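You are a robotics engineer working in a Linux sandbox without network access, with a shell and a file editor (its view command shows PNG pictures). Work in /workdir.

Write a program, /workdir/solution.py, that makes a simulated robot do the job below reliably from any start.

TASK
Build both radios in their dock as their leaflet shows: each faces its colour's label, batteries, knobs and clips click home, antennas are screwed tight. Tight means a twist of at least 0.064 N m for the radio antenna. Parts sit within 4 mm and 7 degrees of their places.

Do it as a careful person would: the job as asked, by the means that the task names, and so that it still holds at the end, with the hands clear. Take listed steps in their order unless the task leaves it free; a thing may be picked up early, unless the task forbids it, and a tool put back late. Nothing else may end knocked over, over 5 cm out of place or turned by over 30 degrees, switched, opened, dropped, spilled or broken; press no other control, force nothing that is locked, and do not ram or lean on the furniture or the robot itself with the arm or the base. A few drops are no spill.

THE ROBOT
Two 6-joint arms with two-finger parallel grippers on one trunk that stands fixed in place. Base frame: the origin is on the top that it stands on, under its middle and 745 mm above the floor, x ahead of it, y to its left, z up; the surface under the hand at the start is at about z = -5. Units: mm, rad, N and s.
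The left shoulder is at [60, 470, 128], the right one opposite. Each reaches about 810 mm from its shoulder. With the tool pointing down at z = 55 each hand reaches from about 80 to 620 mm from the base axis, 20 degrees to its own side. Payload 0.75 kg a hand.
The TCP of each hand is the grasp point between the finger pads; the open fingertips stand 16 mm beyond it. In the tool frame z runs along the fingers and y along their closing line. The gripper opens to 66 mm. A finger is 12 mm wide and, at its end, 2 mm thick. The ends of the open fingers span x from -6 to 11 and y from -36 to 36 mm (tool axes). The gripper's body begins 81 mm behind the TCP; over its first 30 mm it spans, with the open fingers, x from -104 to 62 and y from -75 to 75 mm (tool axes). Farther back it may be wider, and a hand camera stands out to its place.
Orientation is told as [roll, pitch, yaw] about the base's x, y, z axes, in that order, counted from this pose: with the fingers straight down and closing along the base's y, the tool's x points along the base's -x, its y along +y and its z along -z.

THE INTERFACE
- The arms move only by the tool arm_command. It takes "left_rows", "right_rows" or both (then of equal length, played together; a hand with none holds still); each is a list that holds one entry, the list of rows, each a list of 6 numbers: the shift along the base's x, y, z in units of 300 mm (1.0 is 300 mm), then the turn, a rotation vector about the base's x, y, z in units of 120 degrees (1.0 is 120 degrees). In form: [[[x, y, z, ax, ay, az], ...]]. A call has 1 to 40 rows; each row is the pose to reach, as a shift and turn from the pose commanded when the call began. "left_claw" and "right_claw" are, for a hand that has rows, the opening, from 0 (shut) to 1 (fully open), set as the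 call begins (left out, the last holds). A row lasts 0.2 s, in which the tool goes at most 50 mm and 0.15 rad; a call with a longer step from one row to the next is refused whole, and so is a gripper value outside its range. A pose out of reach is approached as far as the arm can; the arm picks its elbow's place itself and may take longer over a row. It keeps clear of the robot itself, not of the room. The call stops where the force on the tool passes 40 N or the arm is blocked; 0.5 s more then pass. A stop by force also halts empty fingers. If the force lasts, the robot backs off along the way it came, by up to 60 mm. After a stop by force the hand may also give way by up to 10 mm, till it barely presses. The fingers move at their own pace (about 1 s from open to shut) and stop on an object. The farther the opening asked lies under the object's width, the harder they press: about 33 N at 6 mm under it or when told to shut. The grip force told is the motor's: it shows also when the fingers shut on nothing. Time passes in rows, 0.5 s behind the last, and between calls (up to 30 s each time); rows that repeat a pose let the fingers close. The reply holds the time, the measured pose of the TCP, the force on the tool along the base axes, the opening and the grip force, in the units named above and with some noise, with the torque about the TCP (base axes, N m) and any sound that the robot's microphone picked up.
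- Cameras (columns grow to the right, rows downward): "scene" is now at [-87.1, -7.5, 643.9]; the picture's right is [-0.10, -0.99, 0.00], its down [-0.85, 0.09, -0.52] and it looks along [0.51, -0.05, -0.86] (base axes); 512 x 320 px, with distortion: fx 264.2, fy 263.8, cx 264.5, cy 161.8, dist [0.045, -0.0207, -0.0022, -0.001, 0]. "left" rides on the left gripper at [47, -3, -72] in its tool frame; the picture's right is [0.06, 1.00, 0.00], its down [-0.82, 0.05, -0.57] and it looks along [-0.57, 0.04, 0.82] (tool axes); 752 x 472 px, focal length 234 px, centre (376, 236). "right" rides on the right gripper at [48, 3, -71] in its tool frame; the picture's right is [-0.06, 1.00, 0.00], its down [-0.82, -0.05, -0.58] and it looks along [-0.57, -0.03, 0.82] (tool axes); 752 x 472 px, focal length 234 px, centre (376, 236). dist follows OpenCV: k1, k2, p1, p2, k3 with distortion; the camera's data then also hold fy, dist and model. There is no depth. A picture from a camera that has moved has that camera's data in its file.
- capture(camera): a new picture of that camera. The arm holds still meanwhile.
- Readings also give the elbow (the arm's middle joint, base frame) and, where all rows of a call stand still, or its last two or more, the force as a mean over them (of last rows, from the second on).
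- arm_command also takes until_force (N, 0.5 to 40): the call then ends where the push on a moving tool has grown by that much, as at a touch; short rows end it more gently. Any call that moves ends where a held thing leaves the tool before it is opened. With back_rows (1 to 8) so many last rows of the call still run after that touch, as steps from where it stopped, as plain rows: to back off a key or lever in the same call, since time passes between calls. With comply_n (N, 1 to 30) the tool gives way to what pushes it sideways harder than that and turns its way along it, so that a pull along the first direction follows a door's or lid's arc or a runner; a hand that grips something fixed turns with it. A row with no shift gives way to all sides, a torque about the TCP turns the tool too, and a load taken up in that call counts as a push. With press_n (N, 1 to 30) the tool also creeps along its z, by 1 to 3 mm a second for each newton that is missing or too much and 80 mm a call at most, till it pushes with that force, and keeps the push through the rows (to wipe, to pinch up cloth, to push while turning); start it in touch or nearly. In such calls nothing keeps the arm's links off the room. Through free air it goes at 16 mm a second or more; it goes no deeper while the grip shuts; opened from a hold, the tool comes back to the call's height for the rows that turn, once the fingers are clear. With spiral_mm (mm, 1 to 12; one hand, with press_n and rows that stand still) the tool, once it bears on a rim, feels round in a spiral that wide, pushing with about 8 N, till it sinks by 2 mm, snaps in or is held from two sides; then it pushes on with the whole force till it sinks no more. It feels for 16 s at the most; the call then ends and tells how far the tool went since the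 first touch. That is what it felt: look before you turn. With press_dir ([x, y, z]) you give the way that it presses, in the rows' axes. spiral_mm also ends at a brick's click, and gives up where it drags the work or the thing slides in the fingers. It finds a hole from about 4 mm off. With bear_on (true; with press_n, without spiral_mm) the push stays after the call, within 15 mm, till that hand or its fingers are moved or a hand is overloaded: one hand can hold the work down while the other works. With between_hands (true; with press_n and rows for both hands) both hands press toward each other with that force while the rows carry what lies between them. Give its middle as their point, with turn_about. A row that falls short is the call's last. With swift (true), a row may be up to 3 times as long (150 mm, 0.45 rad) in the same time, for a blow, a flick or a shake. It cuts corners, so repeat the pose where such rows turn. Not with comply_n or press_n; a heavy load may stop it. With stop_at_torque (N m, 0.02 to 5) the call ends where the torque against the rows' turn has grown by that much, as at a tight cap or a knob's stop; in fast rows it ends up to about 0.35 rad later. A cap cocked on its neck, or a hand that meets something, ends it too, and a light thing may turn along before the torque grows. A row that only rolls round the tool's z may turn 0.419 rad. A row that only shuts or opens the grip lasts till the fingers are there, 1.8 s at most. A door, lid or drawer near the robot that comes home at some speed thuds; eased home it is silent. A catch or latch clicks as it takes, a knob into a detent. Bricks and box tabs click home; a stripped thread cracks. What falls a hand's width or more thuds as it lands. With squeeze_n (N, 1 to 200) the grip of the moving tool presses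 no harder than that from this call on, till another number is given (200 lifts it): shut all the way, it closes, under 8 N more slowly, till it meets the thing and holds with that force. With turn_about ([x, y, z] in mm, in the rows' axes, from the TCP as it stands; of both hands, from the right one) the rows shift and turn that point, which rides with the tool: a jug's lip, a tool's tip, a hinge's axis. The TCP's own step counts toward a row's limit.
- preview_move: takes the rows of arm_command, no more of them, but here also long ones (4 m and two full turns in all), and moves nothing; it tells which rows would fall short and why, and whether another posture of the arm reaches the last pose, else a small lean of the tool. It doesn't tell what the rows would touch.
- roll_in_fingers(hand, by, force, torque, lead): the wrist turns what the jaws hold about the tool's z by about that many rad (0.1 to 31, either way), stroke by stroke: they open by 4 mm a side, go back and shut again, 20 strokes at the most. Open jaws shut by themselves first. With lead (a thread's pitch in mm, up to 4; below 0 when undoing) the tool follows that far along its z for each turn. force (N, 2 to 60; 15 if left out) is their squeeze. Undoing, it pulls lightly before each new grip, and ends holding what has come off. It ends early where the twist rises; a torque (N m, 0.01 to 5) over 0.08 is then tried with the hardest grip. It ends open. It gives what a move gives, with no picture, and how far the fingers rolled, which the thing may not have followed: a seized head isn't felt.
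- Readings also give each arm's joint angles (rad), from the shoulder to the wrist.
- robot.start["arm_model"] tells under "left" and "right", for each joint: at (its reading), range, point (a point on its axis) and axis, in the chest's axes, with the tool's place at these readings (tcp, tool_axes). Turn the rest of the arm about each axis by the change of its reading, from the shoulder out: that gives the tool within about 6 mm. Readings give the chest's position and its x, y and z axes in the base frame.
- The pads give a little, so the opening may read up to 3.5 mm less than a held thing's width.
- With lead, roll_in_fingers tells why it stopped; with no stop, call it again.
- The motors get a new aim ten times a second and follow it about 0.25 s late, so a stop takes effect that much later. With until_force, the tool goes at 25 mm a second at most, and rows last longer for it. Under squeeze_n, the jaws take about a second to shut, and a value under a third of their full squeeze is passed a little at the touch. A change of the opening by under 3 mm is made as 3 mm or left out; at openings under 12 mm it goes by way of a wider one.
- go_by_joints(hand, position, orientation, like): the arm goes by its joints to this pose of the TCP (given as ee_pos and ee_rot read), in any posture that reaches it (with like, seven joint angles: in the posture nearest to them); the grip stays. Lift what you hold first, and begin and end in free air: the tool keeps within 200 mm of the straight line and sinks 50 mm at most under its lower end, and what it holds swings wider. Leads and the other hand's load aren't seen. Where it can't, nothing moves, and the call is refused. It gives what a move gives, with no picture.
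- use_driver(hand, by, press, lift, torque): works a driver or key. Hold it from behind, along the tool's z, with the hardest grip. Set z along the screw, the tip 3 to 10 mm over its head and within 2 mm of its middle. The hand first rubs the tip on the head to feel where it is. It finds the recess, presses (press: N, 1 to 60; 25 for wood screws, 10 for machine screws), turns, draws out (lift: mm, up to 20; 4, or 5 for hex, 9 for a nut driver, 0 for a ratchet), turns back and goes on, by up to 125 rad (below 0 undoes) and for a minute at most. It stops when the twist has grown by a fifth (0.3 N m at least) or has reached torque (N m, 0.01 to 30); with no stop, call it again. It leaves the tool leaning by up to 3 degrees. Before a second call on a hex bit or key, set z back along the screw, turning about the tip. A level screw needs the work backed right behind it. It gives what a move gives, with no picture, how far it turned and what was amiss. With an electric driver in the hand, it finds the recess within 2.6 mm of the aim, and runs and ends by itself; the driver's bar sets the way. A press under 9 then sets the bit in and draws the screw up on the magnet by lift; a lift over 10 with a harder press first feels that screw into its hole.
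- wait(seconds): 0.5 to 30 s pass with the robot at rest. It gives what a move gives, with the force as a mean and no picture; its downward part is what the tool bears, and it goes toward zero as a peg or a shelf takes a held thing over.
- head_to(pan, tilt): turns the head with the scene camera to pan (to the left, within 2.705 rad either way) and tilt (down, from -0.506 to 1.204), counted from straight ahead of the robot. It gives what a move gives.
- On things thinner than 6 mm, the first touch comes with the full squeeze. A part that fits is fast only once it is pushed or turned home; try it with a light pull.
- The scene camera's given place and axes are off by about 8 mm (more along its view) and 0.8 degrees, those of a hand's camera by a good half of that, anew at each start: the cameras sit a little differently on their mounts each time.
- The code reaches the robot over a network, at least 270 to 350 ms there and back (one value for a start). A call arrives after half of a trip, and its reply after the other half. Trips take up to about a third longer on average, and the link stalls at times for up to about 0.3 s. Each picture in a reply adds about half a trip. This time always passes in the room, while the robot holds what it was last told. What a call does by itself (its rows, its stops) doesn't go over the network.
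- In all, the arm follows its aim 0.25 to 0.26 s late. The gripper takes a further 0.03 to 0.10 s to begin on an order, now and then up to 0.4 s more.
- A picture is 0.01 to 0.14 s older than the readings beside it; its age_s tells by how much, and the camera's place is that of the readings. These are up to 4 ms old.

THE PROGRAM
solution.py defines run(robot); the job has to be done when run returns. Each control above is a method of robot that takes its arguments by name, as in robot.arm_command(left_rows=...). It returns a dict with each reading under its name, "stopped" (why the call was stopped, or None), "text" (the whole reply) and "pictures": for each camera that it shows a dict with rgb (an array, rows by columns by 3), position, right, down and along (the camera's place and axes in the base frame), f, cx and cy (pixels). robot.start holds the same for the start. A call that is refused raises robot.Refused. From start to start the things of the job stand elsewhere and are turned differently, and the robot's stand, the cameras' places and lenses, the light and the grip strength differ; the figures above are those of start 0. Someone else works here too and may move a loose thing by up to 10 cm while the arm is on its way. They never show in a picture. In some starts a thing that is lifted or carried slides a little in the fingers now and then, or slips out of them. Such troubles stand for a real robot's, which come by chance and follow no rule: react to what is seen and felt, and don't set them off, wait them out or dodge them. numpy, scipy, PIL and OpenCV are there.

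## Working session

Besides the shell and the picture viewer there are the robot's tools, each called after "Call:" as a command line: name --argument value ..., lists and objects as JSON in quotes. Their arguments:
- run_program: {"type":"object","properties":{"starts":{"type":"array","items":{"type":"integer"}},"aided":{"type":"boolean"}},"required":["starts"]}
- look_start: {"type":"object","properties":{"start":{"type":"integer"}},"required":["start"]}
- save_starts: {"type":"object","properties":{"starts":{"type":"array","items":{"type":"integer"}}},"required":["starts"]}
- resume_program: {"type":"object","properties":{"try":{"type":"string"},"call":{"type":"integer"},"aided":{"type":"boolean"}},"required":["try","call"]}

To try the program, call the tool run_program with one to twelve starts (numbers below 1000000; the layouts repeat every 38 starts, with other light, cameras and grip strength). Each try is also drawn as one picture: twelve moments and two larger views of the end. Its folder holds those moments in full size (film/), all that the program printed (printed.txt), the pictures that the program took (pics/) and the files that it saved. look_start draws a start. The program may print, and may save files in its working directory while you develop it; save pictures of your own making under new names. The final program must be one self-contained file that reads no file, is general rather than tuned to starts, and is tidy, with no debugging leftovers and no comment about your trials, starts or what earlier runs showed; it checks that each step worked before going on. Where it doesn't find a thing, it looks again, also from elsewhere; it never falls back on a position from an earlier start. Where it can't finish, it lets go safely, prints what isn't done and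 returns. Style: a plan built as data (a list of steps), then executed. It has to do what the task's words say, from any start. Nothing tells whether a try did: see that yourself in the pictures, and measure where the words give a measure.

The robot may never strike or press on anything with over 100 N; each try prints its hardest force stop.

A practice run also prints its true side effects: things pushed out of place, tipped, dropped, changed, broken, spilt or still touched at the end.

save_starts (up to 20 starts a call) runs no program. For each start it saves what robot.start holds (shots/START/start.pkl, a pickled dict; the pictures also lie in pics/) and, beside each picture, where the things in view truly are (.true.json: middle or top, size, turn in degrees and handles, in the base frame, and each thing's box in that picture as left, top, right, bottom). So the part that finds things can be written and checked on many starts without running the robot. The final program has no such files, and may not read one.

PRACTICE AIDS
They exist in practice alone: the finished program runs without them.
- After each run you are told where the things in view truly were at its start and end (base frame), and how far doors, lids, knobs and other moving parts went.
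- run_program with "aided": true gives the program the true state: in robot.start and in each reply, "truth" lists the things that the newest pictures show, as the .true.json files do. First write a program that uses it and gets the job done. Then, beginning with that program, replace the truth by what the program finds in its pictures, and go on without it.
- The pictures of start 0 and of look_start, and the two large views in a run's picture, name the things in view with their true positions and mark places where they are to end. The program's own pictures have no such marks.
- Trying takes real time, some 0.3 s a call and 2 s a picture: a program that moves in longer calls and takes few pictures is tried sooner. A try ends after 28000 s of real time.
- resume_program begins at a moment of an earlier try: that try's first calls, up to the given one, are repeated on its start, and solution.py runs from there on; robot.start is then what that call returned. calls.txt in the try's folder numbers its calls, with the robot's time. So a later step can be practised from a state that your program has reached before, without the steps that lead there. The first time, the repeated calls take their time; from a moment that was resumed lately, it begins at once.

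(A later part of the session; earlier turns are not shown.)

```bash
cd /workdir && cat src/f_finding.py src/g_bench.py
```

```text
# ---------------------------------------------------------------- finding things in pictures

def best_first(guesses):
    """Sorts guesses, each of which begins with its score."""
    return sorted(guesses, key=lambda guess: -guess[0])


def ink_masks(view):
    """Which pixels show each ink, judged against the colour of the bright ground."""
    red, green, blue = np.moveaxis(cv2.GaussianBlur(view.rgb, (0, 0), .6) / view.white, 2, 0)
    yellowish = (green > .62 * red) & (green < 1.05 * red)
    masks = {YELLOW: yellowish & (np.minimum(red, green * 1.15) - blue > .1 + .25 * red),
             BLUE: (blue - red > .09 + .3 * blue) & (blue > 1.12 * green),
             RED: (red - np.maximum(green, blue) > .07 + .3 * red) & (green - blue < .17 * red)}
    masks[DARK] = (np.maximum(np.maximum(red, green), blue) < .5) & ~(masks[YELLOW] | masks[BLUE] | masks[RED])
    return masks


def evidence(view, ink, known):
    """A picture that is 1 where the ink shows apart from the known things, 0 where it can't be told, else below 0."""
    masks = ink_masks(view)
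    shown = masks[ink] & (view.blind == 0)
    unknown = view.blind | view.cover([thing for thing in known if thing.shape not in (BOARD.shape, LEAFLET)], 2)
    if ink == DARK:
        unknown |= view.cover([thing for thing in known if thing.shape is LEAFLET], 2) & shown
        unknown |= view.cover([thing for thing in known if thing.shape in (TRUNK, ARM_BASE)], 7)
        shown &= unknown == 0
    elif ink != RED:
        unknown |= masks[DARK] & (cv2.dilate(shown.astype(np.uint8), np.ones((25, 25), np.uint8)) > 0)
    holes, _ = ndimage.label(~shown & (unknown == 0))
    small = np.bincount(holes.ravel()) < 2500
    unknown |= small[holes]
    shown |= small[holes] & ndimage.binary_fill_holes(shown)
    away = cv2.distanceTransform(((unknown == 0) & ~shown).astype(np.uint8), cv2.DIST_L2, 3)
    return shown - np.minimum(away, 6) / 3


def ground_under(points):
    """The height of the dock's pockets, its top, the board or the table under these points."""
    x, y = np.abs(points[..., 0]), points[..., 1]
    levels = [(np.abs(x - 50) < 31) & (np.abs(y) < 23), (x < 98) & (np.abs(y) < 53), (x < 380) & (np.abs(y - 10) < 120)]
    return np.select(levels, [POCKET_Z, DOCK_TOP, 0], TABLE_Z)


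def resting(shape, turns, spots):
    """The poses in which the shape, so turned, rests with its middle over these spots."""
    frames = pose((spots - turns @ shape.middle) * (1, 1, 0), turns)
    points = carry(frames, shape.points)
    return pose(Z * (ground_under(points) - points[..., 2]).max(-1, keepdims=True)) @ frames


def lattice(low, high, spacing):
    return np.stack(np.meshgrid(*[np.arange(a, b, spacing, np.float32) for a, b in zip(low, high)], indexing="ij"), -1)


def agreement(clues, points):
    """How well the views agree (1 at best) that these points lie in the ink; a clue is a view and its evidence."""
    votes = np.zeros((2,) + points.shape[:-1], np.float32)
    for view, image in clues:
        vote = sample(image, view.project(points), True, 0)
        weight = np.minimum(1, (330 / length(points - view.eye)) ** 3)
        votes += weight * vote, weight * (vote != 0)
    return votes[0] / (votes[1] + .5)


def inked_patches(clues, area):
    """Groups of points of the ground, 3 mm apart, above which the ink shows; the largest first."""
    points = lattice(*area, 3)
    points[..., 2] = ground_under(points)
    filled = np.max([agreement(clues, points + Z * height) for height in (7, 16, 32)], 0) > .3
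    labels, _ = ndimage.label(ndimage.binary_dilation(filled))
    sizes = np.bincount(labels[filled])
    return [points[filled & (labels == k)] for k in np.argsort(-sizes)[:14] if sizes[k] > 6]


def turns_of(kind, spacing):
    """Turns by which a part may lie, with headings so many degrees apart, and how unlikely each is."""
    if kind.round:
        tilts = [(X * 0, 0), (X * 90, 0), (X * 60, .1)] + ([] if kind in KNOBS else [(X * 105, .1), (X * 30, .1)])
    else:
        tilts = [(X * tilt, 0) for tilt in {*kind.rests, 0, 90, 180}] + [(Y * 90, 0), (Y * -90, 0)]
        tilts += [(axis * tilt, .1) for axis in (X, Y) for tilt in (-140, -110, -70, -45, -20, 20, 40, 60, 110, 140)]
    for tilt, penalty in tilts:
        circle = 1 if kind.round and tilt[0] == 0 else 180 if kind in KNOBS and tilt[0] == 90 else 360
        for heading in range(0, circle, spacing):
            yield rot(Z * heading * DEG) @ rot(tilt * DEG), penalty


def rough_poses(kind, patch, clues, count):
    """Poses of a part's middle, resting on the patch, in which the part lies best within its ink."""
    shape, found = kind.shape, []
    low, high = patch.min(0) - shape.radius * np.array([1.6, 1.6, .1]), patch.max(0) + 1.8 * shape.radius
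    spacing = max(shape.radius / 20, np.prod(high - low) ** (1 / 3) / 60)
    volume = np.pad(agreement(clues, lattice(low, high, spacing)), 1, constant_values=-2)
    points = .95 * (DICE.permutation(shape.points)[:80] - shape.middle)
    for turn, penalty in turns_of(kind, 15):
        spots = DICE.choice(patch, 50)
        for scatter in (.3, .12, .04):
            spots = spots + DICE.normal(size=(50, 3)) * (1, 1, 0) * scatter * shape.radius
            placed = spots[:, None] + points @ turn.T
            placed[..., 2] += (ground_under(placed) - placed[..., 2]).max(1, keepdims=True) + 1
            cells = np.clip(((placed - low) / spacing + 1.5).astype(int), 0, np.array(volume.shape) - 1)
            merits = volume[cells[..., 0], cells[..., 1], cells[..., 2]].mean(1)
            spots = spots[merits.argmax()]
            if merits.max() < -.6:
                break
        found.append((merits.max() - penalty, turn, spots))
    found, chosen = best_first(found), []
    for merit, turn, spot in found:
        frame = resting(shape, turn, spot) @ pose(shape.middle)
        if merit < max(-.1, found[0][0] - .6) or len(chosen) == count:
            break
        if all(length(change(frame, other)[3:]) > 32 * DEG for other in chosen):
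            chosen.append(frame)
    return chosen


def sharpened(kind, middle, views, things):
    """Shifts a rough pose of a part's middle to where its outline shows best. Returns how well, and the part."""
    part = Part(kind, middle @ pose(-kind.shape.middle), views)
    marks = []
    for view in views:
        points, out, inks, weight = view.outline(part, things)
        if len(points) > 5:
            chosen = DICE.choice(len(points), 50, p=weight / weight.sum())
            marks.append((view, carry(inv(middle), points[chosen]), out[chosen], inks[chosen], weight.sum()))

    def merit(frames, blur):
        total = sum(size * view.contrast(view.project(carry(frames, points)), out, inks, blur).mean(-1)
                    for view, points, out, inks, size in marks)
        return total / sum(mark[-1] for mark in marks)

    if not marks:
        return 0, part
    if kind in KNOBS:
        grid = pose(lattice((-12, -12, 0), (13, 13, 1), 1.5).reshape(-1, 3)) @ middle
        middle = hunt(grid[merit(grid, 1.5).argmax()], doubt(1, (3, 3, 7)), merit, (1, 1), 100)
    else:
        middle = hunt(middle, doubt(kind.shape.radius * np.array([.1, .1, .07]), 7), merit, (6, 6, 4, 4, 2, 2), 160)
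    part.pose = middle @ pose(-kind.shape.middle)
    return merit(middle, 1), part


def clearness(part, views, things):
    """The contrast along the part's outline, summed over the views, and how much outline there is."""
    total = np.zeros(2)
    for view in views:
        points, out, inks, weight = view.outline(part, things)
        if len(points):
            weight = weight * view.trust(points, inks)
            total += weight @ view.contrast(view.project(points), out, inks, 1.5), weight.sum()
    return total


def off_grey(knob, views):
    """By how much the colour of a knob's upper side is not a middling grey."""
    ring = knob.middle + Z * (7 + 4 * knob.pose[2, 2] ** 2) + 5 * CIRCLE
    colours = [np.median(sample(view.rgb, view.project(ring)), 0) / view.white
               for view in views if view.shows(ring).any()]
    colour = np.median(colours or [X], 0)
    return max(abs(colour.mean() - .73) - .2, 0) + max(np.ptp(colour) / colour.mean() - .12, 0)


def hole_on_top(knob):
    """Whether the views show the knob's dark hole at the end that is taken for its top; negative if at the other."""
    vote = 0.0
    for view, (s, height) in itertools.product(knob.views, ((-1, 0), (1, knob.shape.high[2]))):
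        inner, outer = (carry(knob.pose, CIRCLE * radius + Z * height) for radius in (1.5, 5.6))
        ray = view.eye - inner.mean(0)
        facing = s * unit(ray) @ knob.pose[:3, 2]
        if facing > .25 and view.shows(outer).all():
            core, rim = (np.median(sample(view.rgb, view.project(points)).max(1)) + 5.0 for points in (inner, outer))
            vote += s * np.clip(.82 - core / rim, -.18, .18) * (facing * 300 / length(ray)) ** 2
    return vote


def peaks(values, width, count):
    """The indices of the highest local maxima, highest first."""
    places = np.argwhere(values == ndimage.maximum_filter(values, width))
    return places[np.argsort(-values[tuple(places.T)])[:count]]


def find_dock(view):
    """The pose of the robot's base in the dock's frame, from a view whose pose is in the base frame; or None."""
    in_base, light = view.pose, view.rgb.mean(2)
    darker = cv2.GaussianBlur(light, (0, 0), view.f / 10) - cv2.GaussianBlur(light, (0, 0), view.f / 16)
    spots = [spot for spot in view.on_level(peaks(darker, 31, 12)[:, ::-1], 30) if spot[0] > 100 and length(spot) < 600]
    best = 0, in_base
    for heading, spot in itertools.product(sorted(range(-180, 180, 15), key=abs), spots[:3]):
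        view.pose = inv(pose(spot * (1, 1, 0), rot(Z * (heading - 90) * DEG))) @ in_base
        lever = np.eye(6)
        lever[:3, 3:] = np.cross(view.eye, np.eye(3))
        share = locate_camera(view, lever @ doubt((14, 10, 10), (1, 1, 6)) @ lever.T)
        best = best_first([best, (share, view.pose)])[0]
        if share > .8:
            break
    share, view.pose = best
    turn = rot(Z * change(in_base, view.pose)[5])
    return pose(view.eye - turn @ in_base[:3, 3], turn) if share > .6 else None


def leaflet_lines(columns):
    """The level and the upright lines that frame a leaflet's pictures: points on them and on either side."""
    foot, up = SHEET[:2].mean(0), unit(SHEET[3] - SHEET[0])
    level = [foot + x * X + v * up for v in (9, 97, 185, 270) for x in range(-180, 181, 15)]
    upright = [foot + x * X + v * up for x in np.linspace(-201, 201, columns + 1) for v in range(15, 270, 12)]
    return [np.array([points + by * across for by in (0, -5, 5)]) for points, across in ((level, up), (upright, X))]


def place_leaflet(leaflet, views):
    """Moves a leaflet to where the views show the thin lines of its grid."""
    views = sorted(views, key=lambda view: -view.shows(carry(leaflet.pose, LEAFLET.points)).sum())[:10]
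    lights = [np.where(view.blind, np.nan, view.tone).astype(np.float32) for view in views]

    def search(start, lines, *ranges):
        x, y, turn = np.array(list(itertools.product(*ranges))).T[..., None]
        frames, merits = start @ pose(x * X + y * Y, rot(turn * DEG * Z)), 0
        points = carry(frames, lines.reshape(-1, 3))
        for view, light in zip(views, lights):
            tones = sample(light, view.project(points), True, np.nan).reshape(len(frames), 3, -1)
            depth = tones[:, 1:].min(1) - tones[:, 0] - np.abs(tones[:, 1] - tones[:, 2]) / 2
            merits += np.nansum(np.clip(depth, -.01, .04), 1)
        return merits.max(), frames[merits.argmax()]

    found, (_, rough) = [], search(leaflet.pose, leaflet_lines(1)[0], (0,), range(-40, 121, 2), np.arange(-15, 15, .7))
    for columns in (3, 4, 5):
        lines = np.hstack(leaflet_lines(columns))
        _, frame = search(rough, lines, range(-80, 81, 2), (-3, 0, 3), (0,))
        found.append(search(frame, lines, range(-3, 4), range(-4, 5), np.arange(-1, 1.1, .25)))
    _, leaflet.pose = best_first(found)[0]


def faint_spots(views, known, area):
    """Places on the ground where the views, laid over each other, show something of a knob's size."""
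    points = lattice(*area, 1.5)[:, :, 0]
    points[..., 2] = ground_under(points) + 8
    total = np.zeros((2,) + points.shape[:2], np.float32)
    for view in views:
        pixels = view.project(points)
        hidden = view.blind | view.cover([BOARD_RIM] + [thing for thing in known if thing is not BOARD], 2)
        hidden |= view.cover([thing for thing in known if thing.shape in (TRUNK, ARM_BASE)], 7)
        free, tone = 1 - sample(hidden, pixels, False, 1).astype(np.float32), sample(view.tone, pixels)
        fine, coarse = (cv2.GaussianBlur(tone * free, (0, 0), blur) / (cv2.GaussianBlur(free, (0, 0), blur) + 1e-6)
                        for blur in (.8, 2))
        weight = free * np.minimum(3, (280 / length(points - view.eye)) ** 4)
        total += weight * np.tanh(25 * (fine - coarse)), weight
    unrest = cv2.blur(np.abs(total[0]) / (total[1] + .7), (13, 13))
    return [points[i, j] for i, j in peaks(cv2.GaussianBlur(unrest, (0, 0), 2), 17, int(np.sqrt(unrest.size) / 30) + 1)]


# ---------------------------------------------------------------- what the robot knows

TABLE_AREA = (-560, -320, 0), (560, 290, 1)
SLIP = 12  # how far a load may slide out of the fingers on its way
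SLOTS = np.array([(s * x, 70, 8.0) for s in SIDES for x in (261, 279)])
HOLDERS = {ANTENNAS: [pose((s * 345, 70, 0)) for s in SIDES]}


def inside(spot, area):
    return all(area[0][k] < spot[k] < area[1][k] for k in (0, 1))


def around(spot, reach):
    return (spot[0] - reach, spot[1] - reach, 0), (spot[0] + reach, spot[1] + reach, 1)


class Bench:
    """The arms, the things on the table and the pictures taken of them."""

    def __init__(self, robot, needed=()):
        self.robot, self.arms = robot, [Arm(robot, side) for side in SIDES]
        self.leaflets = [Thing(LEAFLET, pose((side * 270, 250, TABLE_Z))) for side in SIDES]
        self.scenery, self.parts, self.views = FIXTURES + self.leaflets, [], []
        self.radios, self.needed = {}, list(needed)
        self.focus = self.lost_at = None  # where the part in work was put down; where a part went missing
        self.overview, self.barred = None, []  # the head's view; tool poses that could not be reached
        self.losses = 0  # how often a part was lost since one was last found where it was expected

    def other(self, arm):
        return self.arms[arm.side < 0]

    def things(self, *apart):
        return [thing for thing in self.scenery + self.parts if thing not in apart]

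    def obstacles(self, arm, *apart):
        return self.things(arm.load, *apart) + arm_as_things(self.other(arm))

    def seat(self, step):
        return self.radios.get(step.side, DOCK).pose @ pose(step.seat)

    def admit(self, part):
        self.parts.append(part.flip(X) if part.kind in KNOBS and hole_on_top(part) > 0 else part)
< truncated lines 295-328 >
...(arm, goal, balls, self.obstacles(arm))
        if way is None:
            raise Setback("no free way for the %s arm" % arm.name)
        arm.follow(arm.paced(way), gap, dwell=2)

    def withdraw(self, arm):
        if np.abs(arm.joints - arm.rest).max() > .1:
            self.travel(arm, arm.rest)

    @contextmanager
    def trying(self, tool):
        """Bars a tool pose from later plans if what is done with it ends in a setback."""
        self.barred.append(tool)
        yield
        self.barred.pop()

    def reach(self, arm, tool, gap=None):
        self.withdraw(self.other(arm))
        with self.trying(tool):
            self.travel(arm, np.clip(arm.model.joints(arm.eased(tool)), LOWEST - .05, HIGHEST + .05), gap)

    def find_bearings(self):
        for arm in self.arms:
            arm.follow(arm.paced([arm.rest]), OPEN)
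        for pan, tilt in ((0, 1), (.35, .9), (-.35, .9), (0, .7), (0, 1.2)):
            picture = self.robot.capture(camera="scene")["pictures"]["scene"]
            self.overview = View(picture, camera_pose(picture))
            base = find_dock(self.overview)
            if base is not None:
                break
            self.robot.head_to(pan=pan, tilt=tilt)
        else:
            raise Setback("the dock was not found")
        self.scenery.append(Thing(TRUNK, base))
        for arm in self.arms:
            arm.model = Calibration(base @ arm.shoulder, arm.mount)
            arm.base = Thing(ARM_BASE, arm.model.shoulder())
            self.scenery.append(arm.base)

    def look(self, arm):
        view = arm.capture()
        if arm.load:
            arm.load.pose = arm.tool @ inv(arm.grasp)
        if locate_camera(view, arm.model.camera_doubt(arm.joints), self.parts) > .5:
            arm.model.add(arm.joints, view.pose, fixture_pull(view, self.parts, 2))
            arm.base.pose = arm.model.shoulder()
        self.views.append(view)
        return view

    def refit(self, part, views, pivot, spread, reach=12):
        """Lays a part on the views' edges, so many pixels off at most; its spread is about the pivot pose.

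        Returns the share of its outline that fits.
        """
        before, things = part.pose, self.things()
        attached, axes = inv(pivot) @ before, np.kron(np.eye(2), pivot[:3, :3])
        spread, outlines = axes @ spread @ axes.T, [view.outline(part, things) for view in views]
        ballots = [view.ballot(outline, pivot[:3, 3], reach)
                   for view, outline in zip(views, outlines) if len(outline[0])]

        def merit(frames, slack):
            steps = change(pivot, frames)
            return sum(count(steps, slack) for count in ballots) - .5 * (steps @ np.linalg.inv(spread) * steps).sum(1)

        def pull(frame, reach):
            part.pose = frame @ attached
            return sum(view.pull(view.outline(part, things), frame[:3, 3], reach) for view in views)

        start = hunt(pivot, 2 * spread, merit, (4, 3, 3, 2, 2))
        part.pose = settle(start, pull, (4, 3, 2, 2), spread, pivot) @ attached
        if part.kind.round:
            part.pose = pose(part.pose[:3, 3], rot(swing(before[:3, 2], part.pose[:3, 2])) @ before[:3, :3])
        return self.share(part, views)

    def share(self, part, views):
        return share_of(sum(view.support(view.outline(part, self.things())) for view in views))

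    def identify(self, kind, middles, views):
        """The part that these rough poses of its middle lead to, and how clearly the views show it (0 to 1)."""
        things = self.things()
        guesses = best_first(sharpened(kind, middle, views[:5], things) for middle in middles)
        parts = [part for merit, part in guesses[:3] if merit > .1]
        if not parts:
            return 0, None
        if not kind.round:
            parts += [Part(kind, parts[0].pose, views).flip(axis) for axis in (X, Y, Z)]
        for part in parts:
            self.refit(part, views, pose(part.middle), doubt(2, 1.5 if kind in KNOBS else 5), 8)
        part = max(parts, key=lambda part: clearness(part, views, things) @ (1, -.4))
        contrast, amount = clearness(part, views, things)
        score = contrast / (amount + part.shape.radius / 2)
        return (score + self.share(part, views)) / 2 - off_grey(part, views) if kind is GREY_KNOBS else score, part

    def missing(self):
        wanted = Counter(self.needed)
        wanted.subtract(part.kind for part in self.loose())
        return [kind for kind, count in wanted.items() if count > 0]

    def loose(self):
        return [part for part in self.parts if part not in self.radios.values()]

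    def has_room(self, part):
        points, others = carry(part.pose, part.shape.points), [other for other in self.parts if other is not part]
        depths = [points[:, 2] - ground_under(points)] + [thing.distance(points) for thing in self.things(part, DOCK)]
        return (points[:, 2].min() > TABLE_Z - 3.5 and all(np.mean(depth < -2) < .2 for depth in depths)
                and all(part.distance(other.middle) > 0 < other.distance(part.middle) for other in others))

    def find_by_ink(self, ink, area):
        """Guesses, each a score and a part, at the missing parts of this ink."""
        clues = [(view, evidence(view, ink, self.things())) for view in self.views]
        for patch in inked_patches(clues, area):
            def worth(clue):
                told = sample(clue[1], clue[0].project(patch + 15 * Z), True, 0) != 0
                return told.mean() / length(clue[0].eye - patch.mean(0)) ** 2

            near, guesses = sorted(clues, key=worth, reverse=True)[:8], [(0, None)]
            for kind in self.missing():
                if kind.ink == ink and 9 * len(patch) > kind.footprint / 3 and guesses[-1][0] < .7:
                    middles = [holder @ pose(kind.shape.middle) for holder in HOLDERS.get(kind, []) * 2
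                               if length(patch - holder[:3, 3]).min() < 15]
                    middles += rough_poses(kind, patch, near, 10)
                    guesses.append(self.identify(kind, middles, [view for view, _ in near[:6]]))
            yield best_first(guesses)[0]

    def find_grey(self, area):
        """Guesses at the grey knobs, which hardly differ from the ground."""
        turns = [rot(Z * heading * DEG) @ rot(X * 90 * DEG) for heading in range(0, 180, 20)] + [np.eye(3)]
        for spot in faint_spots(self.views, self.things(), area) + [spot for spot in SLOTS if inside(spot, area)]:
            near = [view for view in sorted(self.views, key=lambda view: length(view.eye - spot))
                    if view.shows(spot) and in_sight(view.eye, spot, self.things())][:6]
            middles = resting(GREY_KNOB, np.array(turns), spot) @ pose(GREY_KNOB.middle)
            if BOARD_RIM.distance(spot * (1, 1, 0)) < 15:
                middles = [*middles, *[pose(spot * (1, 1, 0) + Z, rot(Z * heading * DEG) @ rot(X * tilt * DEG))
                                       for tilt in (55, 90) for heading in range(0, 360 if tilt < 90 else 180, 30)]]
            yield self.identify(GREY_KNOBS, middles, near)

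    def detect(self, area, clear_grey=.55):
        """Looks for the missing parts in the views at hand; clear finds are taken first, as they may hide others."""
        for ink, clear in ((YELLOW, .58), (BLUE, .58), (RED, .58), (DARK, .7), (GREY, clear_grey)):
            while any(kind.ink == ink for kind in self.missing()):
                known, guesses = len(self.parts), self.find_grey(area) if ink == GREY else self.find_by_ink(ink, area)
                for score, part in best_first(guesses):
                    bar = .45 if len(self.parts) == known and ink != GREY else clear
                    if part:  # DEBUG
                        part.score = score, self.share(part, part.views)  # DEBUG
                        debug_guess(self, part, score > bar and part.kind in self.missing() and self.has_room(part))  # DEBUG
                    if score > bar and part.kind in self.missing() and self.has_room(part):
                        self.admit(part)
                        part.doubtful = (ink == GREY or score < clear or self.share(part, part.views) < .84
                                         or (part.kind in KNOBS and hole_on_top(part) > -.2))
                if len(self.parts) == known:
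                    break
            for view in self.views:
                view.blurred.clear()

    def viewpoints(self, arm, points, lowest):
        """Free postures from which the hand's camera looks down on the points, and how well each shows each point."""
        low, high = points.min(0) - 120, points.max(0) + 120
        lean = rot(DICE.normal(size=(2000, 3)) * (.25, .25, 0))
        tools = pose(DICE.uniform((*low[:2], lowest), (*high[:2], 215), (2000, 3)),
                     lean @ rot(Z * DICE.uniform(-np.pi, np.pi, (2000, 1))) @ DOWN)
        joints = arm.model.joints(tools[lean[:, 2, 2] > .87])
        joints = np.vstack([joints[within_limits(joints)], arm.rest])
        room = arm_room(arm, joints, hand_balls(OPEN), self.obstacles(arm), 35)
        joints = joints[room >= room.max()]
        probe = View(self.robot.start["pictures"][arm.name], arm.mount)
        probe.blind = probe.cover(fingers_at(np.eye(4), OPEN), 25)
        probe.blind[:30] = probe.blind[:, :60] = probe.blind[:, -60:] = 1
        cameras = arm.model.camera(joints)
        nearness = np.minimum(1, (lowest + 90) / length(points - cameras[:, None, :3, 3]))
        return joints, probe.shows(carry(arm.mount @ inv(cameras), points)) * nearness ** 3

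    def tour(self, arm, joints, worth, count):
        """Looks from those of the postures that together show the most."""
        seen, novelty, views = np.zeros(worth.shape[1]), np.ones(len(joints)), []
        self.withdraw(self.other(arm))
        for _ in range(2 * count):
            best = np.argmax(novelty * (worth / (.5 + seen) ** 2).sum(1))
            novelty = np.minimum(novelty, length(joints - joints[best]))
            with suppress(Setback):
                self.travel(arm, joints[best], OPEN)
                views.append(self.look(arm))
                seen += worth[best]
            if len(views) == count:
                return views
        raise Setback("the %s arm finds no place to look from" % arm.name)

    def sweep(self, arm, area, count, lowest=190):
        return self.tour(arm, *self.viewpoints(arm, lattice(*area, 40).reshape(-1, 3), lowest), count)

    def inspect(self, part):
        """Looks at a doubtful part from close by and from several sides, and makes it out anew."""
        arm, spot, things = self.arms[int(part.middle[0] > 0)], part.middle, self.things(part)
        joints, worth = self.viewpoints(arm, spot[None], 85)
        best = np.argsort(-worth[:, 0])[:120]
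        eyes = arm.model.camera(joints[best])[:, :3, 3]
        free = np.array([[in_sight(eye, spot, things)] for eye in eyes])
        facing = unit(eyes - spot) @ part.pose[:3, :3] * (.7, .7, 1.3)
        views = self.tour(arm, joints[best], worth[best] * free * np.maximum(np.c_[facing, -facing], 0) ** 2, 3)
        self.parts.remove(part)
        known = len(self.parts)
        self.views += [view for view in part.views if view not in self.views]
        self.detect(around(spot, part.shape.radius + 15))
        if len(self.parts) == known:
            score, again = self.identify(part.kind, [part.pose @ pose(part.shape.middle)] * 3, views)
            if score > .6 and self.has_room(again):
                self.admit(again)
        for found in self.parts[known:]:
            found.doubtful = False

    def search_dock(self, step):
        """Looks for the step's part on the dock and in its seat, where it shows only by its outline."""
        kind, shape = step.kind, step.kind.shape
        views = self.sweep(self.arms[step.side > 0], around((0, 0), 81), 6, 130)
        spots = lattice((-90, -40, 0), (91, 41, 1), 20).reshape(-1, 3)
        frames = [frame for turn, penalty in turns_of(kind, 30) if not penalty for frame in resting(shape, turn, spots)]
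        frames = [frame for frame in frames if self.has_room(Part(kind, frame))]
        frames += [self.seat(step) @ pose(Z * height) for height in np.linspace(0, step.mouth, 9)]
        score, part = self.identify(kind, np.array(frames) @ pose(shape.middle), views)
        if part:  # DEBUG
            part.score = score, self.share(part, part.views)  # DEBUG
            trace("  on dock", len(frames), float(score))  # DEBUG
            debug_guess(self, part, score > .5 and self.has_room(part))  # DEBUG
        if score > .5 and self.has_room(part):
            self.admit(part)

    def get(self, step):
        """A loose part for the step: one on the dock, else the nearest to the focus. Looks for lost ones."""
        searches = 0
        for _ in range(14):
            parts = [part for part in self.loose() if part.kind is step.kind]
            if self.lost_at is not None:
                spot, self.lost_at = self.lost_at, None
                self.sweep(self.arms[int(spot[0] > 0)], around(spot, 121), 5, 150)
                self.detect(around(spot, 230))
                if step.kind in self.missing() and DOCK.distance(spot * (1, 1, 0)) < 80:
                    self.search_dock(step)
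            elif parts:
                part = min(parts, key=lambda part: (ground_under(part.middle) <= 0, length(part.middle - self.focus)))
                if not part.doubtful:
                    return part
                self.inspect(part)
            elif searches < 3:
                searches += 1
                self.views = []
                for arm in self.arms:
                    self.sweep(arm, around((arm.side * 260, -10), 261), 6 + 2 * searches, 170)
                self.detect(TABLE_AREA, .57 - .03 * searches)
        raise Setback("no %s was found" % step.kind.name)

    def see_fingers(self, arm, views):
        """Calibrates the camera's mount by the fingers, which stand out in the mean of the views."""
        view = View(self.robot.start["pictures"][arm.name], arm.model.mount())
        view.rgb, fingers = np.mean([v.rgb for v in views], 0).astype(np.uint8), fingers_at(np.eye(4), OPEN)

        def pull(mount, reach):
            view.pose = mount
            return view.pull(view.outlines(fingers), view.eye, reach) * np.r_[np.ones(6), -1]

        mount = settle(view.pose, pull, (14, 10, 7, 5, 3, 2, 2), arm.model.spread[12:, 12:] + doubt(.5, .2))
        arm.model.add_fingers(mount, pull(mount, 2))
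        blind = view.cover(fingers, 4)
        for view in views:
            view.blind = blind

    def survey(self):
        for arm in self.arms:
            views = self.sweep(arm, around((0, 0), 61), 3) + self.sweep(arm, around((arm.side * 240, -10), 221), 7)
            self.see_fingers(arm, views)
        for leaflet in self.leaflets:
            place_leaflet(leaflet, [self.overview, *self.views])
        self.detect(TABLE_AREA)
```

```bash
cd /workdir && sed -n 40,82p src/g_bench.py; cat src/h_planning.py
```

```text
    def seat(self, step):
        return self.radios.get(step.side, DOCK).pose @ pose(step.seat)

    def admit(self, part):
        self.parts.append(part.flip(X) if part.kind in KNOBS and hole_on_top(part) > 0 else part)

    def forget(self, part):
        self.parts.remove(part)
        self.lost_at, self.views, self.losses = part.middle if self.losses % 3 < 2 else None, [], self.losses + 1

    def confirm(self, part, view):
        """Brings a part's pose up to date by a new view; a part that is not there any more is forgotten."""
        for older in (4, 0):
            part.views = [view] + part.views[:older]
            self.refit(part, part.views, pose(part.middle), doubt((2, 2, .3), (.7, .7, 4)))
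            share = self.share(part, [view])
            if share > .7:
                break
        contrast, amount = clearness(part, [view], self.things())
        debug_view(self, view, part, share)  # DEBUG
        trace("  confirm", float(contrast / (amount + .01)), float(amount), float(hole_on_top(part)) if part.kind in KNOBS else "")  # DEBUG
        if part.kind in KNOBS and hole_on_top(part) > .05:
            part.flip(X).doubtful = share < .4
            raise Setback("the %s lies the other way round" % part.kind.name)
        least_share, least_contrast = max(.6 - .2 * self.losses, .3), .27 if part.kind is GREY_KNOBS else .35
        if amount > 8 and (share < least_share or contrast / amount < least_contrast - .03 * min(self.losses, 3)):
            self.forget(part)
            raise Setback("the %s is not where it was" % part.kind.name)
        self.losses = 0

    def is_free(self, part, frame):
        points = carry(frame, part.shape.points)
        return all(other.distance(points).min() > 2 for other in self.parts if other is not part)

    def travel(self, arm, goal, gap=None):
        balls = hand_balls(max(arm.gap, gap or 0), arm.load and arm.load.shape, arm.grasp)
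        if arm.load:
            balls.append(balls[-1] + (0, 0, SLIP, 0))
        way = find_way(arm, goal, balls, self.obstacles(arm))
        if way is None:
            raise Setback("no free way for the %s arm" % arm.name)
        arm.follow(arm.paced(way), gap, dwell=2)



# ---------------------------------------------------------------- choosing grasps

REGRASP_COST = 12.0
SPINS = spin(Z * np.arange(0, 360, 15)[:, None] * DEG)
SPOTS = [(x, y, 0) for x in range(-350, 351, 25) for y in range(-90, 111, 20)]
HOOKS = [pose((s * 325, -30, 7), rot(Z * turn)) @ pose(Y * 2) for s in SIDES for turn in (0, np.pi)]
SKEW_ANGLES = np.array([(x, 0, z) for x in (0, -12, 12, -24, 24) for z in (0, -18, 18)]) * DEG
SKEWS = pose(PINCH, rot(SKEW_ANGLES)) @ pose(-PINCH)
SEAT, PARK, RESCUE, SHOVE = range(4)  # what a move is for
Move = namedtuple("Move", "cost arm grip start end purpose")


def likenesses(kind, frame):
    """The poses in which a part fills the same room as in this one; the first has a round part's x level."""
    if not kind.round:
        return frame[None]
    axis = frame[:3, 2]
    across = unit(np.cross(Z if abs(axis[2]) < .98 else Y, axis))
    return pose(frame[:3, 3], np.stack([across, np.cross(axis, across), axis], 1)) @ SPINS


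def parking_poses(bench, part, count, rests):
    """Free places where a part can be put down, tilted as in one of the rests; the same ones are tried each time."""
    dice, shape, things = np.random.default_rng(count), part.shape, bench.things(part)
    between_arms = [(x, y, z) for x in range(-60, 61, 20) for y, z in ((-88, 0), (-165, TABLE_Z), (-200, TABLE_Z))]
    turns = dice.choice(SPINS[:, :3, :3], 8 * count) @ dice.choice(rests, 8 * count)
    frames = resting(shape, turns, dice.choice(SPOTS + between_arms * 4, 8 * count))
    points = carry(frames, shape.points)
    on_board = BOARD.distance(points * (1, 1, 0) - 5 * Z)
    level = ((on_board < -3).all(1) | (on_board > 10).all(1)) & (ground_under(points) <= 0).all(1)
    frames = frames[level & (room_for(points + Z * 12, 0, things, 11) >= 11)][:count]
    hooks = [hook for hook in HOOKS if part.kind is CLIPS and bench.is_free(part, hook)]
    return np.array([*frames, *hooks])


def access_costs(bench, arm, tools, width, opening, part):
    """For each tool pose, how awkward it is to come open along the fingers and leave shut upward; inf if impossible."""
    costs = np.full(len(tools), np.inf)
    alive = np.flatnonzero(within_limits(arm.model.joints(tools))) if len(tools) else []
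    if not len(alive):
        return costs
    tools, things = tools[alive], bench.things(part)
    away = arm.eased(np.array([backed(tools, 20), backed(tools, STAND_OFF), lifted(tools, LIFT)]))
    joints = arm.model.joints(np.array([tools, *away]))
    room = np.where(within_limits(joints).all(0) & (np.abs(joints - joints[0]).max((0, 2)) < .8), 8.0, 0)
    for station, gap in ((0, opening), (0, width), (1, opening), (2, opening), (3, width)):
        free = room > 1
        if free.any():
            room[free] = np.minimum(room[free], arm_room(arm, joints[station, free], hand_balls(gap), things, 8))
    slack = np.maximum(np.minimum(joints - LOWEST, HIGHEST - joints).min((0, 2)), 0)
    awkward = 5 / np.maximum(room - .7, .1) + .15 / (slack + .08) + (1 + tools[:, 2, 2]) * 2 + 1 / joints[0, :, 2] ** 2
    for barred in bench.barred:
        awkward += 20 * np.exp(-length(change(barred, tools) / np.repeat([90, .3], 3)) ** 2)
    costs[alive] = np.where((room > 1) & (awkward < 40), awkward, np.inf)
    return costs


def hold_costs(bench, part, frames, lean=78):
    """The cost of holding the part at each pose, with each arm, by each grip; the tool leans so far at most."""
    poses, widths, openings, own_costs = (np.array(column) for column in zip(*part.kind.grips))
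    tools = frames[:, None] @ poses
    usable = (-tools[..., 2, 2] > np.cos(lean * DEG)) & (np.abs(tools[..., 2, 1]) < (.3 if part.kind.round else .75))
    costs = np.full((len(frames), 2, len(poses)), np.inf)
    for (k, arm), (width, opening) in itertools.product(enumerate(bench.arms), set(zip(widths, openings))):
        chosen = usable & (widths == width) & (openings == opening)
        costs[:, k][chosen] = access_costs(bench, arm, tools[chosen], width, opening, part)
    return costs + own_costs + 4 * np.abs(tools[:, None, :, 2, 1])


def next_grasp(bench, part, step):
    """The first move of the best chain of grasps that ends with the part set straight down into its seat, if any."""
    starts, goals = likenesses(part.kind, part.pose), likenesses(part.kind, bench.seat(step))
    taking, seating = hold_costs(bench, part, starts), 3 * hold_costs(bench, part, goals, 8)
    if not np.isfinite(taking).any():
        return []
    over_mouth = lifted(goals, step.mouth + 8)[:, None] @ [grip.pose for grip in part.kind.grips]
    stretch = np.stack([LOWEST[2] + .08 - arm.model.joints(over_mouth)[..., 2] for arm in bench.arms], 1).clip(0)
    rests = [rot(X * tilt * DEG) for tilt in part.kind.rests[:1] * 2 + part.kind.rests]
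    if abs(part.pose[2, 0]) > .98 and not part.kind.round:
        rests.append(part.pose[:3, :3])
    for count, most_stretch in ((0, .04), (120, .04), (600, .2)):
        finishing = np.where(stretch < most_stretch, seating + 400 * stretch, np.inf)
        ends, leaving = goals, finishing
        if count:
            stops = parking_poses(bench, part, count, rests)
            ends, stopping = np.concatenate([goals, stops]), hold_costs(bench, part, stops)
            for _ in range(4):
                onward = (stopping + leaving.min(0)).min((1, 2), keepdims=True)
                leaving = np.concatenate([finishing, stopping + onward + REGRASP_COST])
            leaving[len(goals):] += (length(stops[:, :3, 3] - part.middle) / 80)[:, None, None]
        totals = taking.min(0) + leaving.min(0)
        if np.isfinite(totals).any():
            a, g = np.unravel_index(totals.argmin(), totals.shape)
            start, end, grip = taking[:, a, g].argmin(), leaving[:, a, g].argmin(), part.kind.grips[g]
            purpose = SEAT if end < len(goals) else PARK
            return [Move(taking[start, a, g], bench.arms[a], grip, starts[start], ends[end], purpose)]
    return []


def rescues(bench, part):
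    """Moves that take a hemmed-in part askew and put it down in the open, lying as it does."""
    frames, stops = likenesses(part.kind, part.pose), parking_poses(bench, part, 60, [part.pose[:3, :3]])
    onward = cramp(bench, part, stops) + length(stops[:, :3, 3] - part.middle) / 80
    for arm, (width, opening) in itertools.product(bench.arms, {grip[1:3] for grip in part.kind.grips}):
        poses = np.array([grip.pose for grip in part.kind.grips if grip[1:3] == (width, opening)])
        tools = (frames[:, None, None] @ poses[:, None] @ SKEWS).reshape(-1, 4, 4)
        costs = np.resize(15 * length(SKEW_ANGLES), len(tools)) + width / 8 + 36 / (opening - width)
        usable = (np.abs(tools[:, 2, 1]) < .45) & (tools[:, 2, 2] < -.5)
        tools, costs = tools[usable], costs[usable] + access_costs(bench, arm, tools[usable], width, opening, part)
        if np.isfinite(costs).any():
            grip = Grip(inv(part.pose) @ tools[costs.argmin()], width + 2.5, opening, 0)
            ending = onward + access_costs(bench, arm, stops @ grip.pose, width, opening, part)
            yield Move(costs.min() + ending.min() / 2, arm, grip, part.pose, stops[ending.argmin()], RESCUE)


def cramp(bench, part, frames):
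    """How hard it is to take the part at each of these poses."""
    return np.minimum(np.sort(hold_costs(bench, part, frames).reshape(len(frames), -1))[:, :12], 40).mean(1)


def shoves(bench, part):
    """Moves by which the shut fingers can push a hemmed-in part; the freer it comes, the less they cost."""
    things, points = bench.things(part), carry(part.pose, part.shape.points)
    centre, bottom = points.mean(0), points[:, 2].min()
    for heading in range(0, 360, 20):
        ahead, aside, _ = rot(Z * heading * DEG).T
        behind = np.max((centre - points) @ ahead - 3 * np.maximum(np.abs((centre - points) @ aside) - 5, 0))
        tips = centre * (1, 1, 0) + ((behind, bottom) + DICE.uniform((4, 5), (20, 9), (700, 2))) @ [-ahead, Z]
        turns = rot(DICE.normal(size=(700, 3)) * (.45, .45, 0)) @ rot(Z * DICE.uniform(-np.pi, np.pi, (700, 1))) @ DOWN
        tools = (pose(tips, turns) @ pose((-PAD_X, 0, -TIP_Z)))[turns[:, 2, 2] < -.5]
        starting = [access_costs(bench, arm, tools, 0, 0, None) for arm in bench.arms]
        for distance in (33, 58, 90) if np.isfinite(starting).any() else ():
            way = pose(np.linspace(0, distance, 9)[:, None] * ahead)
            room, end = room_for(carry(way, points + 6 * Z), 0, things, 4), carry(way[-1], centre)
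            if room.min() < min(room[0] - 1, 2):
                break
            cost = cramp(bench, part, likenesses(part.kind, way[-2] @ part.pose)[:1])[0] + distance / 20
            cost += 8 * (ground_under(end) < bottom - 5) + length(np.abs(end[:2]) - (200, 0)) / 40
            for arm, costs in zip(bench.arms, starting):
                best = np.argsort(costs)[:30]
                pushing = sum(access_costs(bench, arm, way[k] @ tools[best], 0, 0, part) for k in (2, 5, 8))
                totals = cost + costs[best] + pushing / 2
                grip = Grip(inv(part.pose) @ tools[best[totals.argmin()]], 0, 0, 0)
                yield Move(totals.min(), arm, grip, part.pose, way[-1] @ part.pose, SHOVE)


def next_move(bench, part, step):
    """An easy grasp if there is one; else the least awkward of a grasp, a rescue and a shove."""
    moves = next_grasp(bench, part, step)
    if not moves or moves[0].cost > 16:
        moves += [move for move in (*rescues(bench, part), *shoves(bench, part)) if move.cost < np.inf]
    if not moves:
        bench.forget(part)
        raise Setback("there is no way to take the " + part.kind.name)
    return min(moves, key=lambda move: move.cost)
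```

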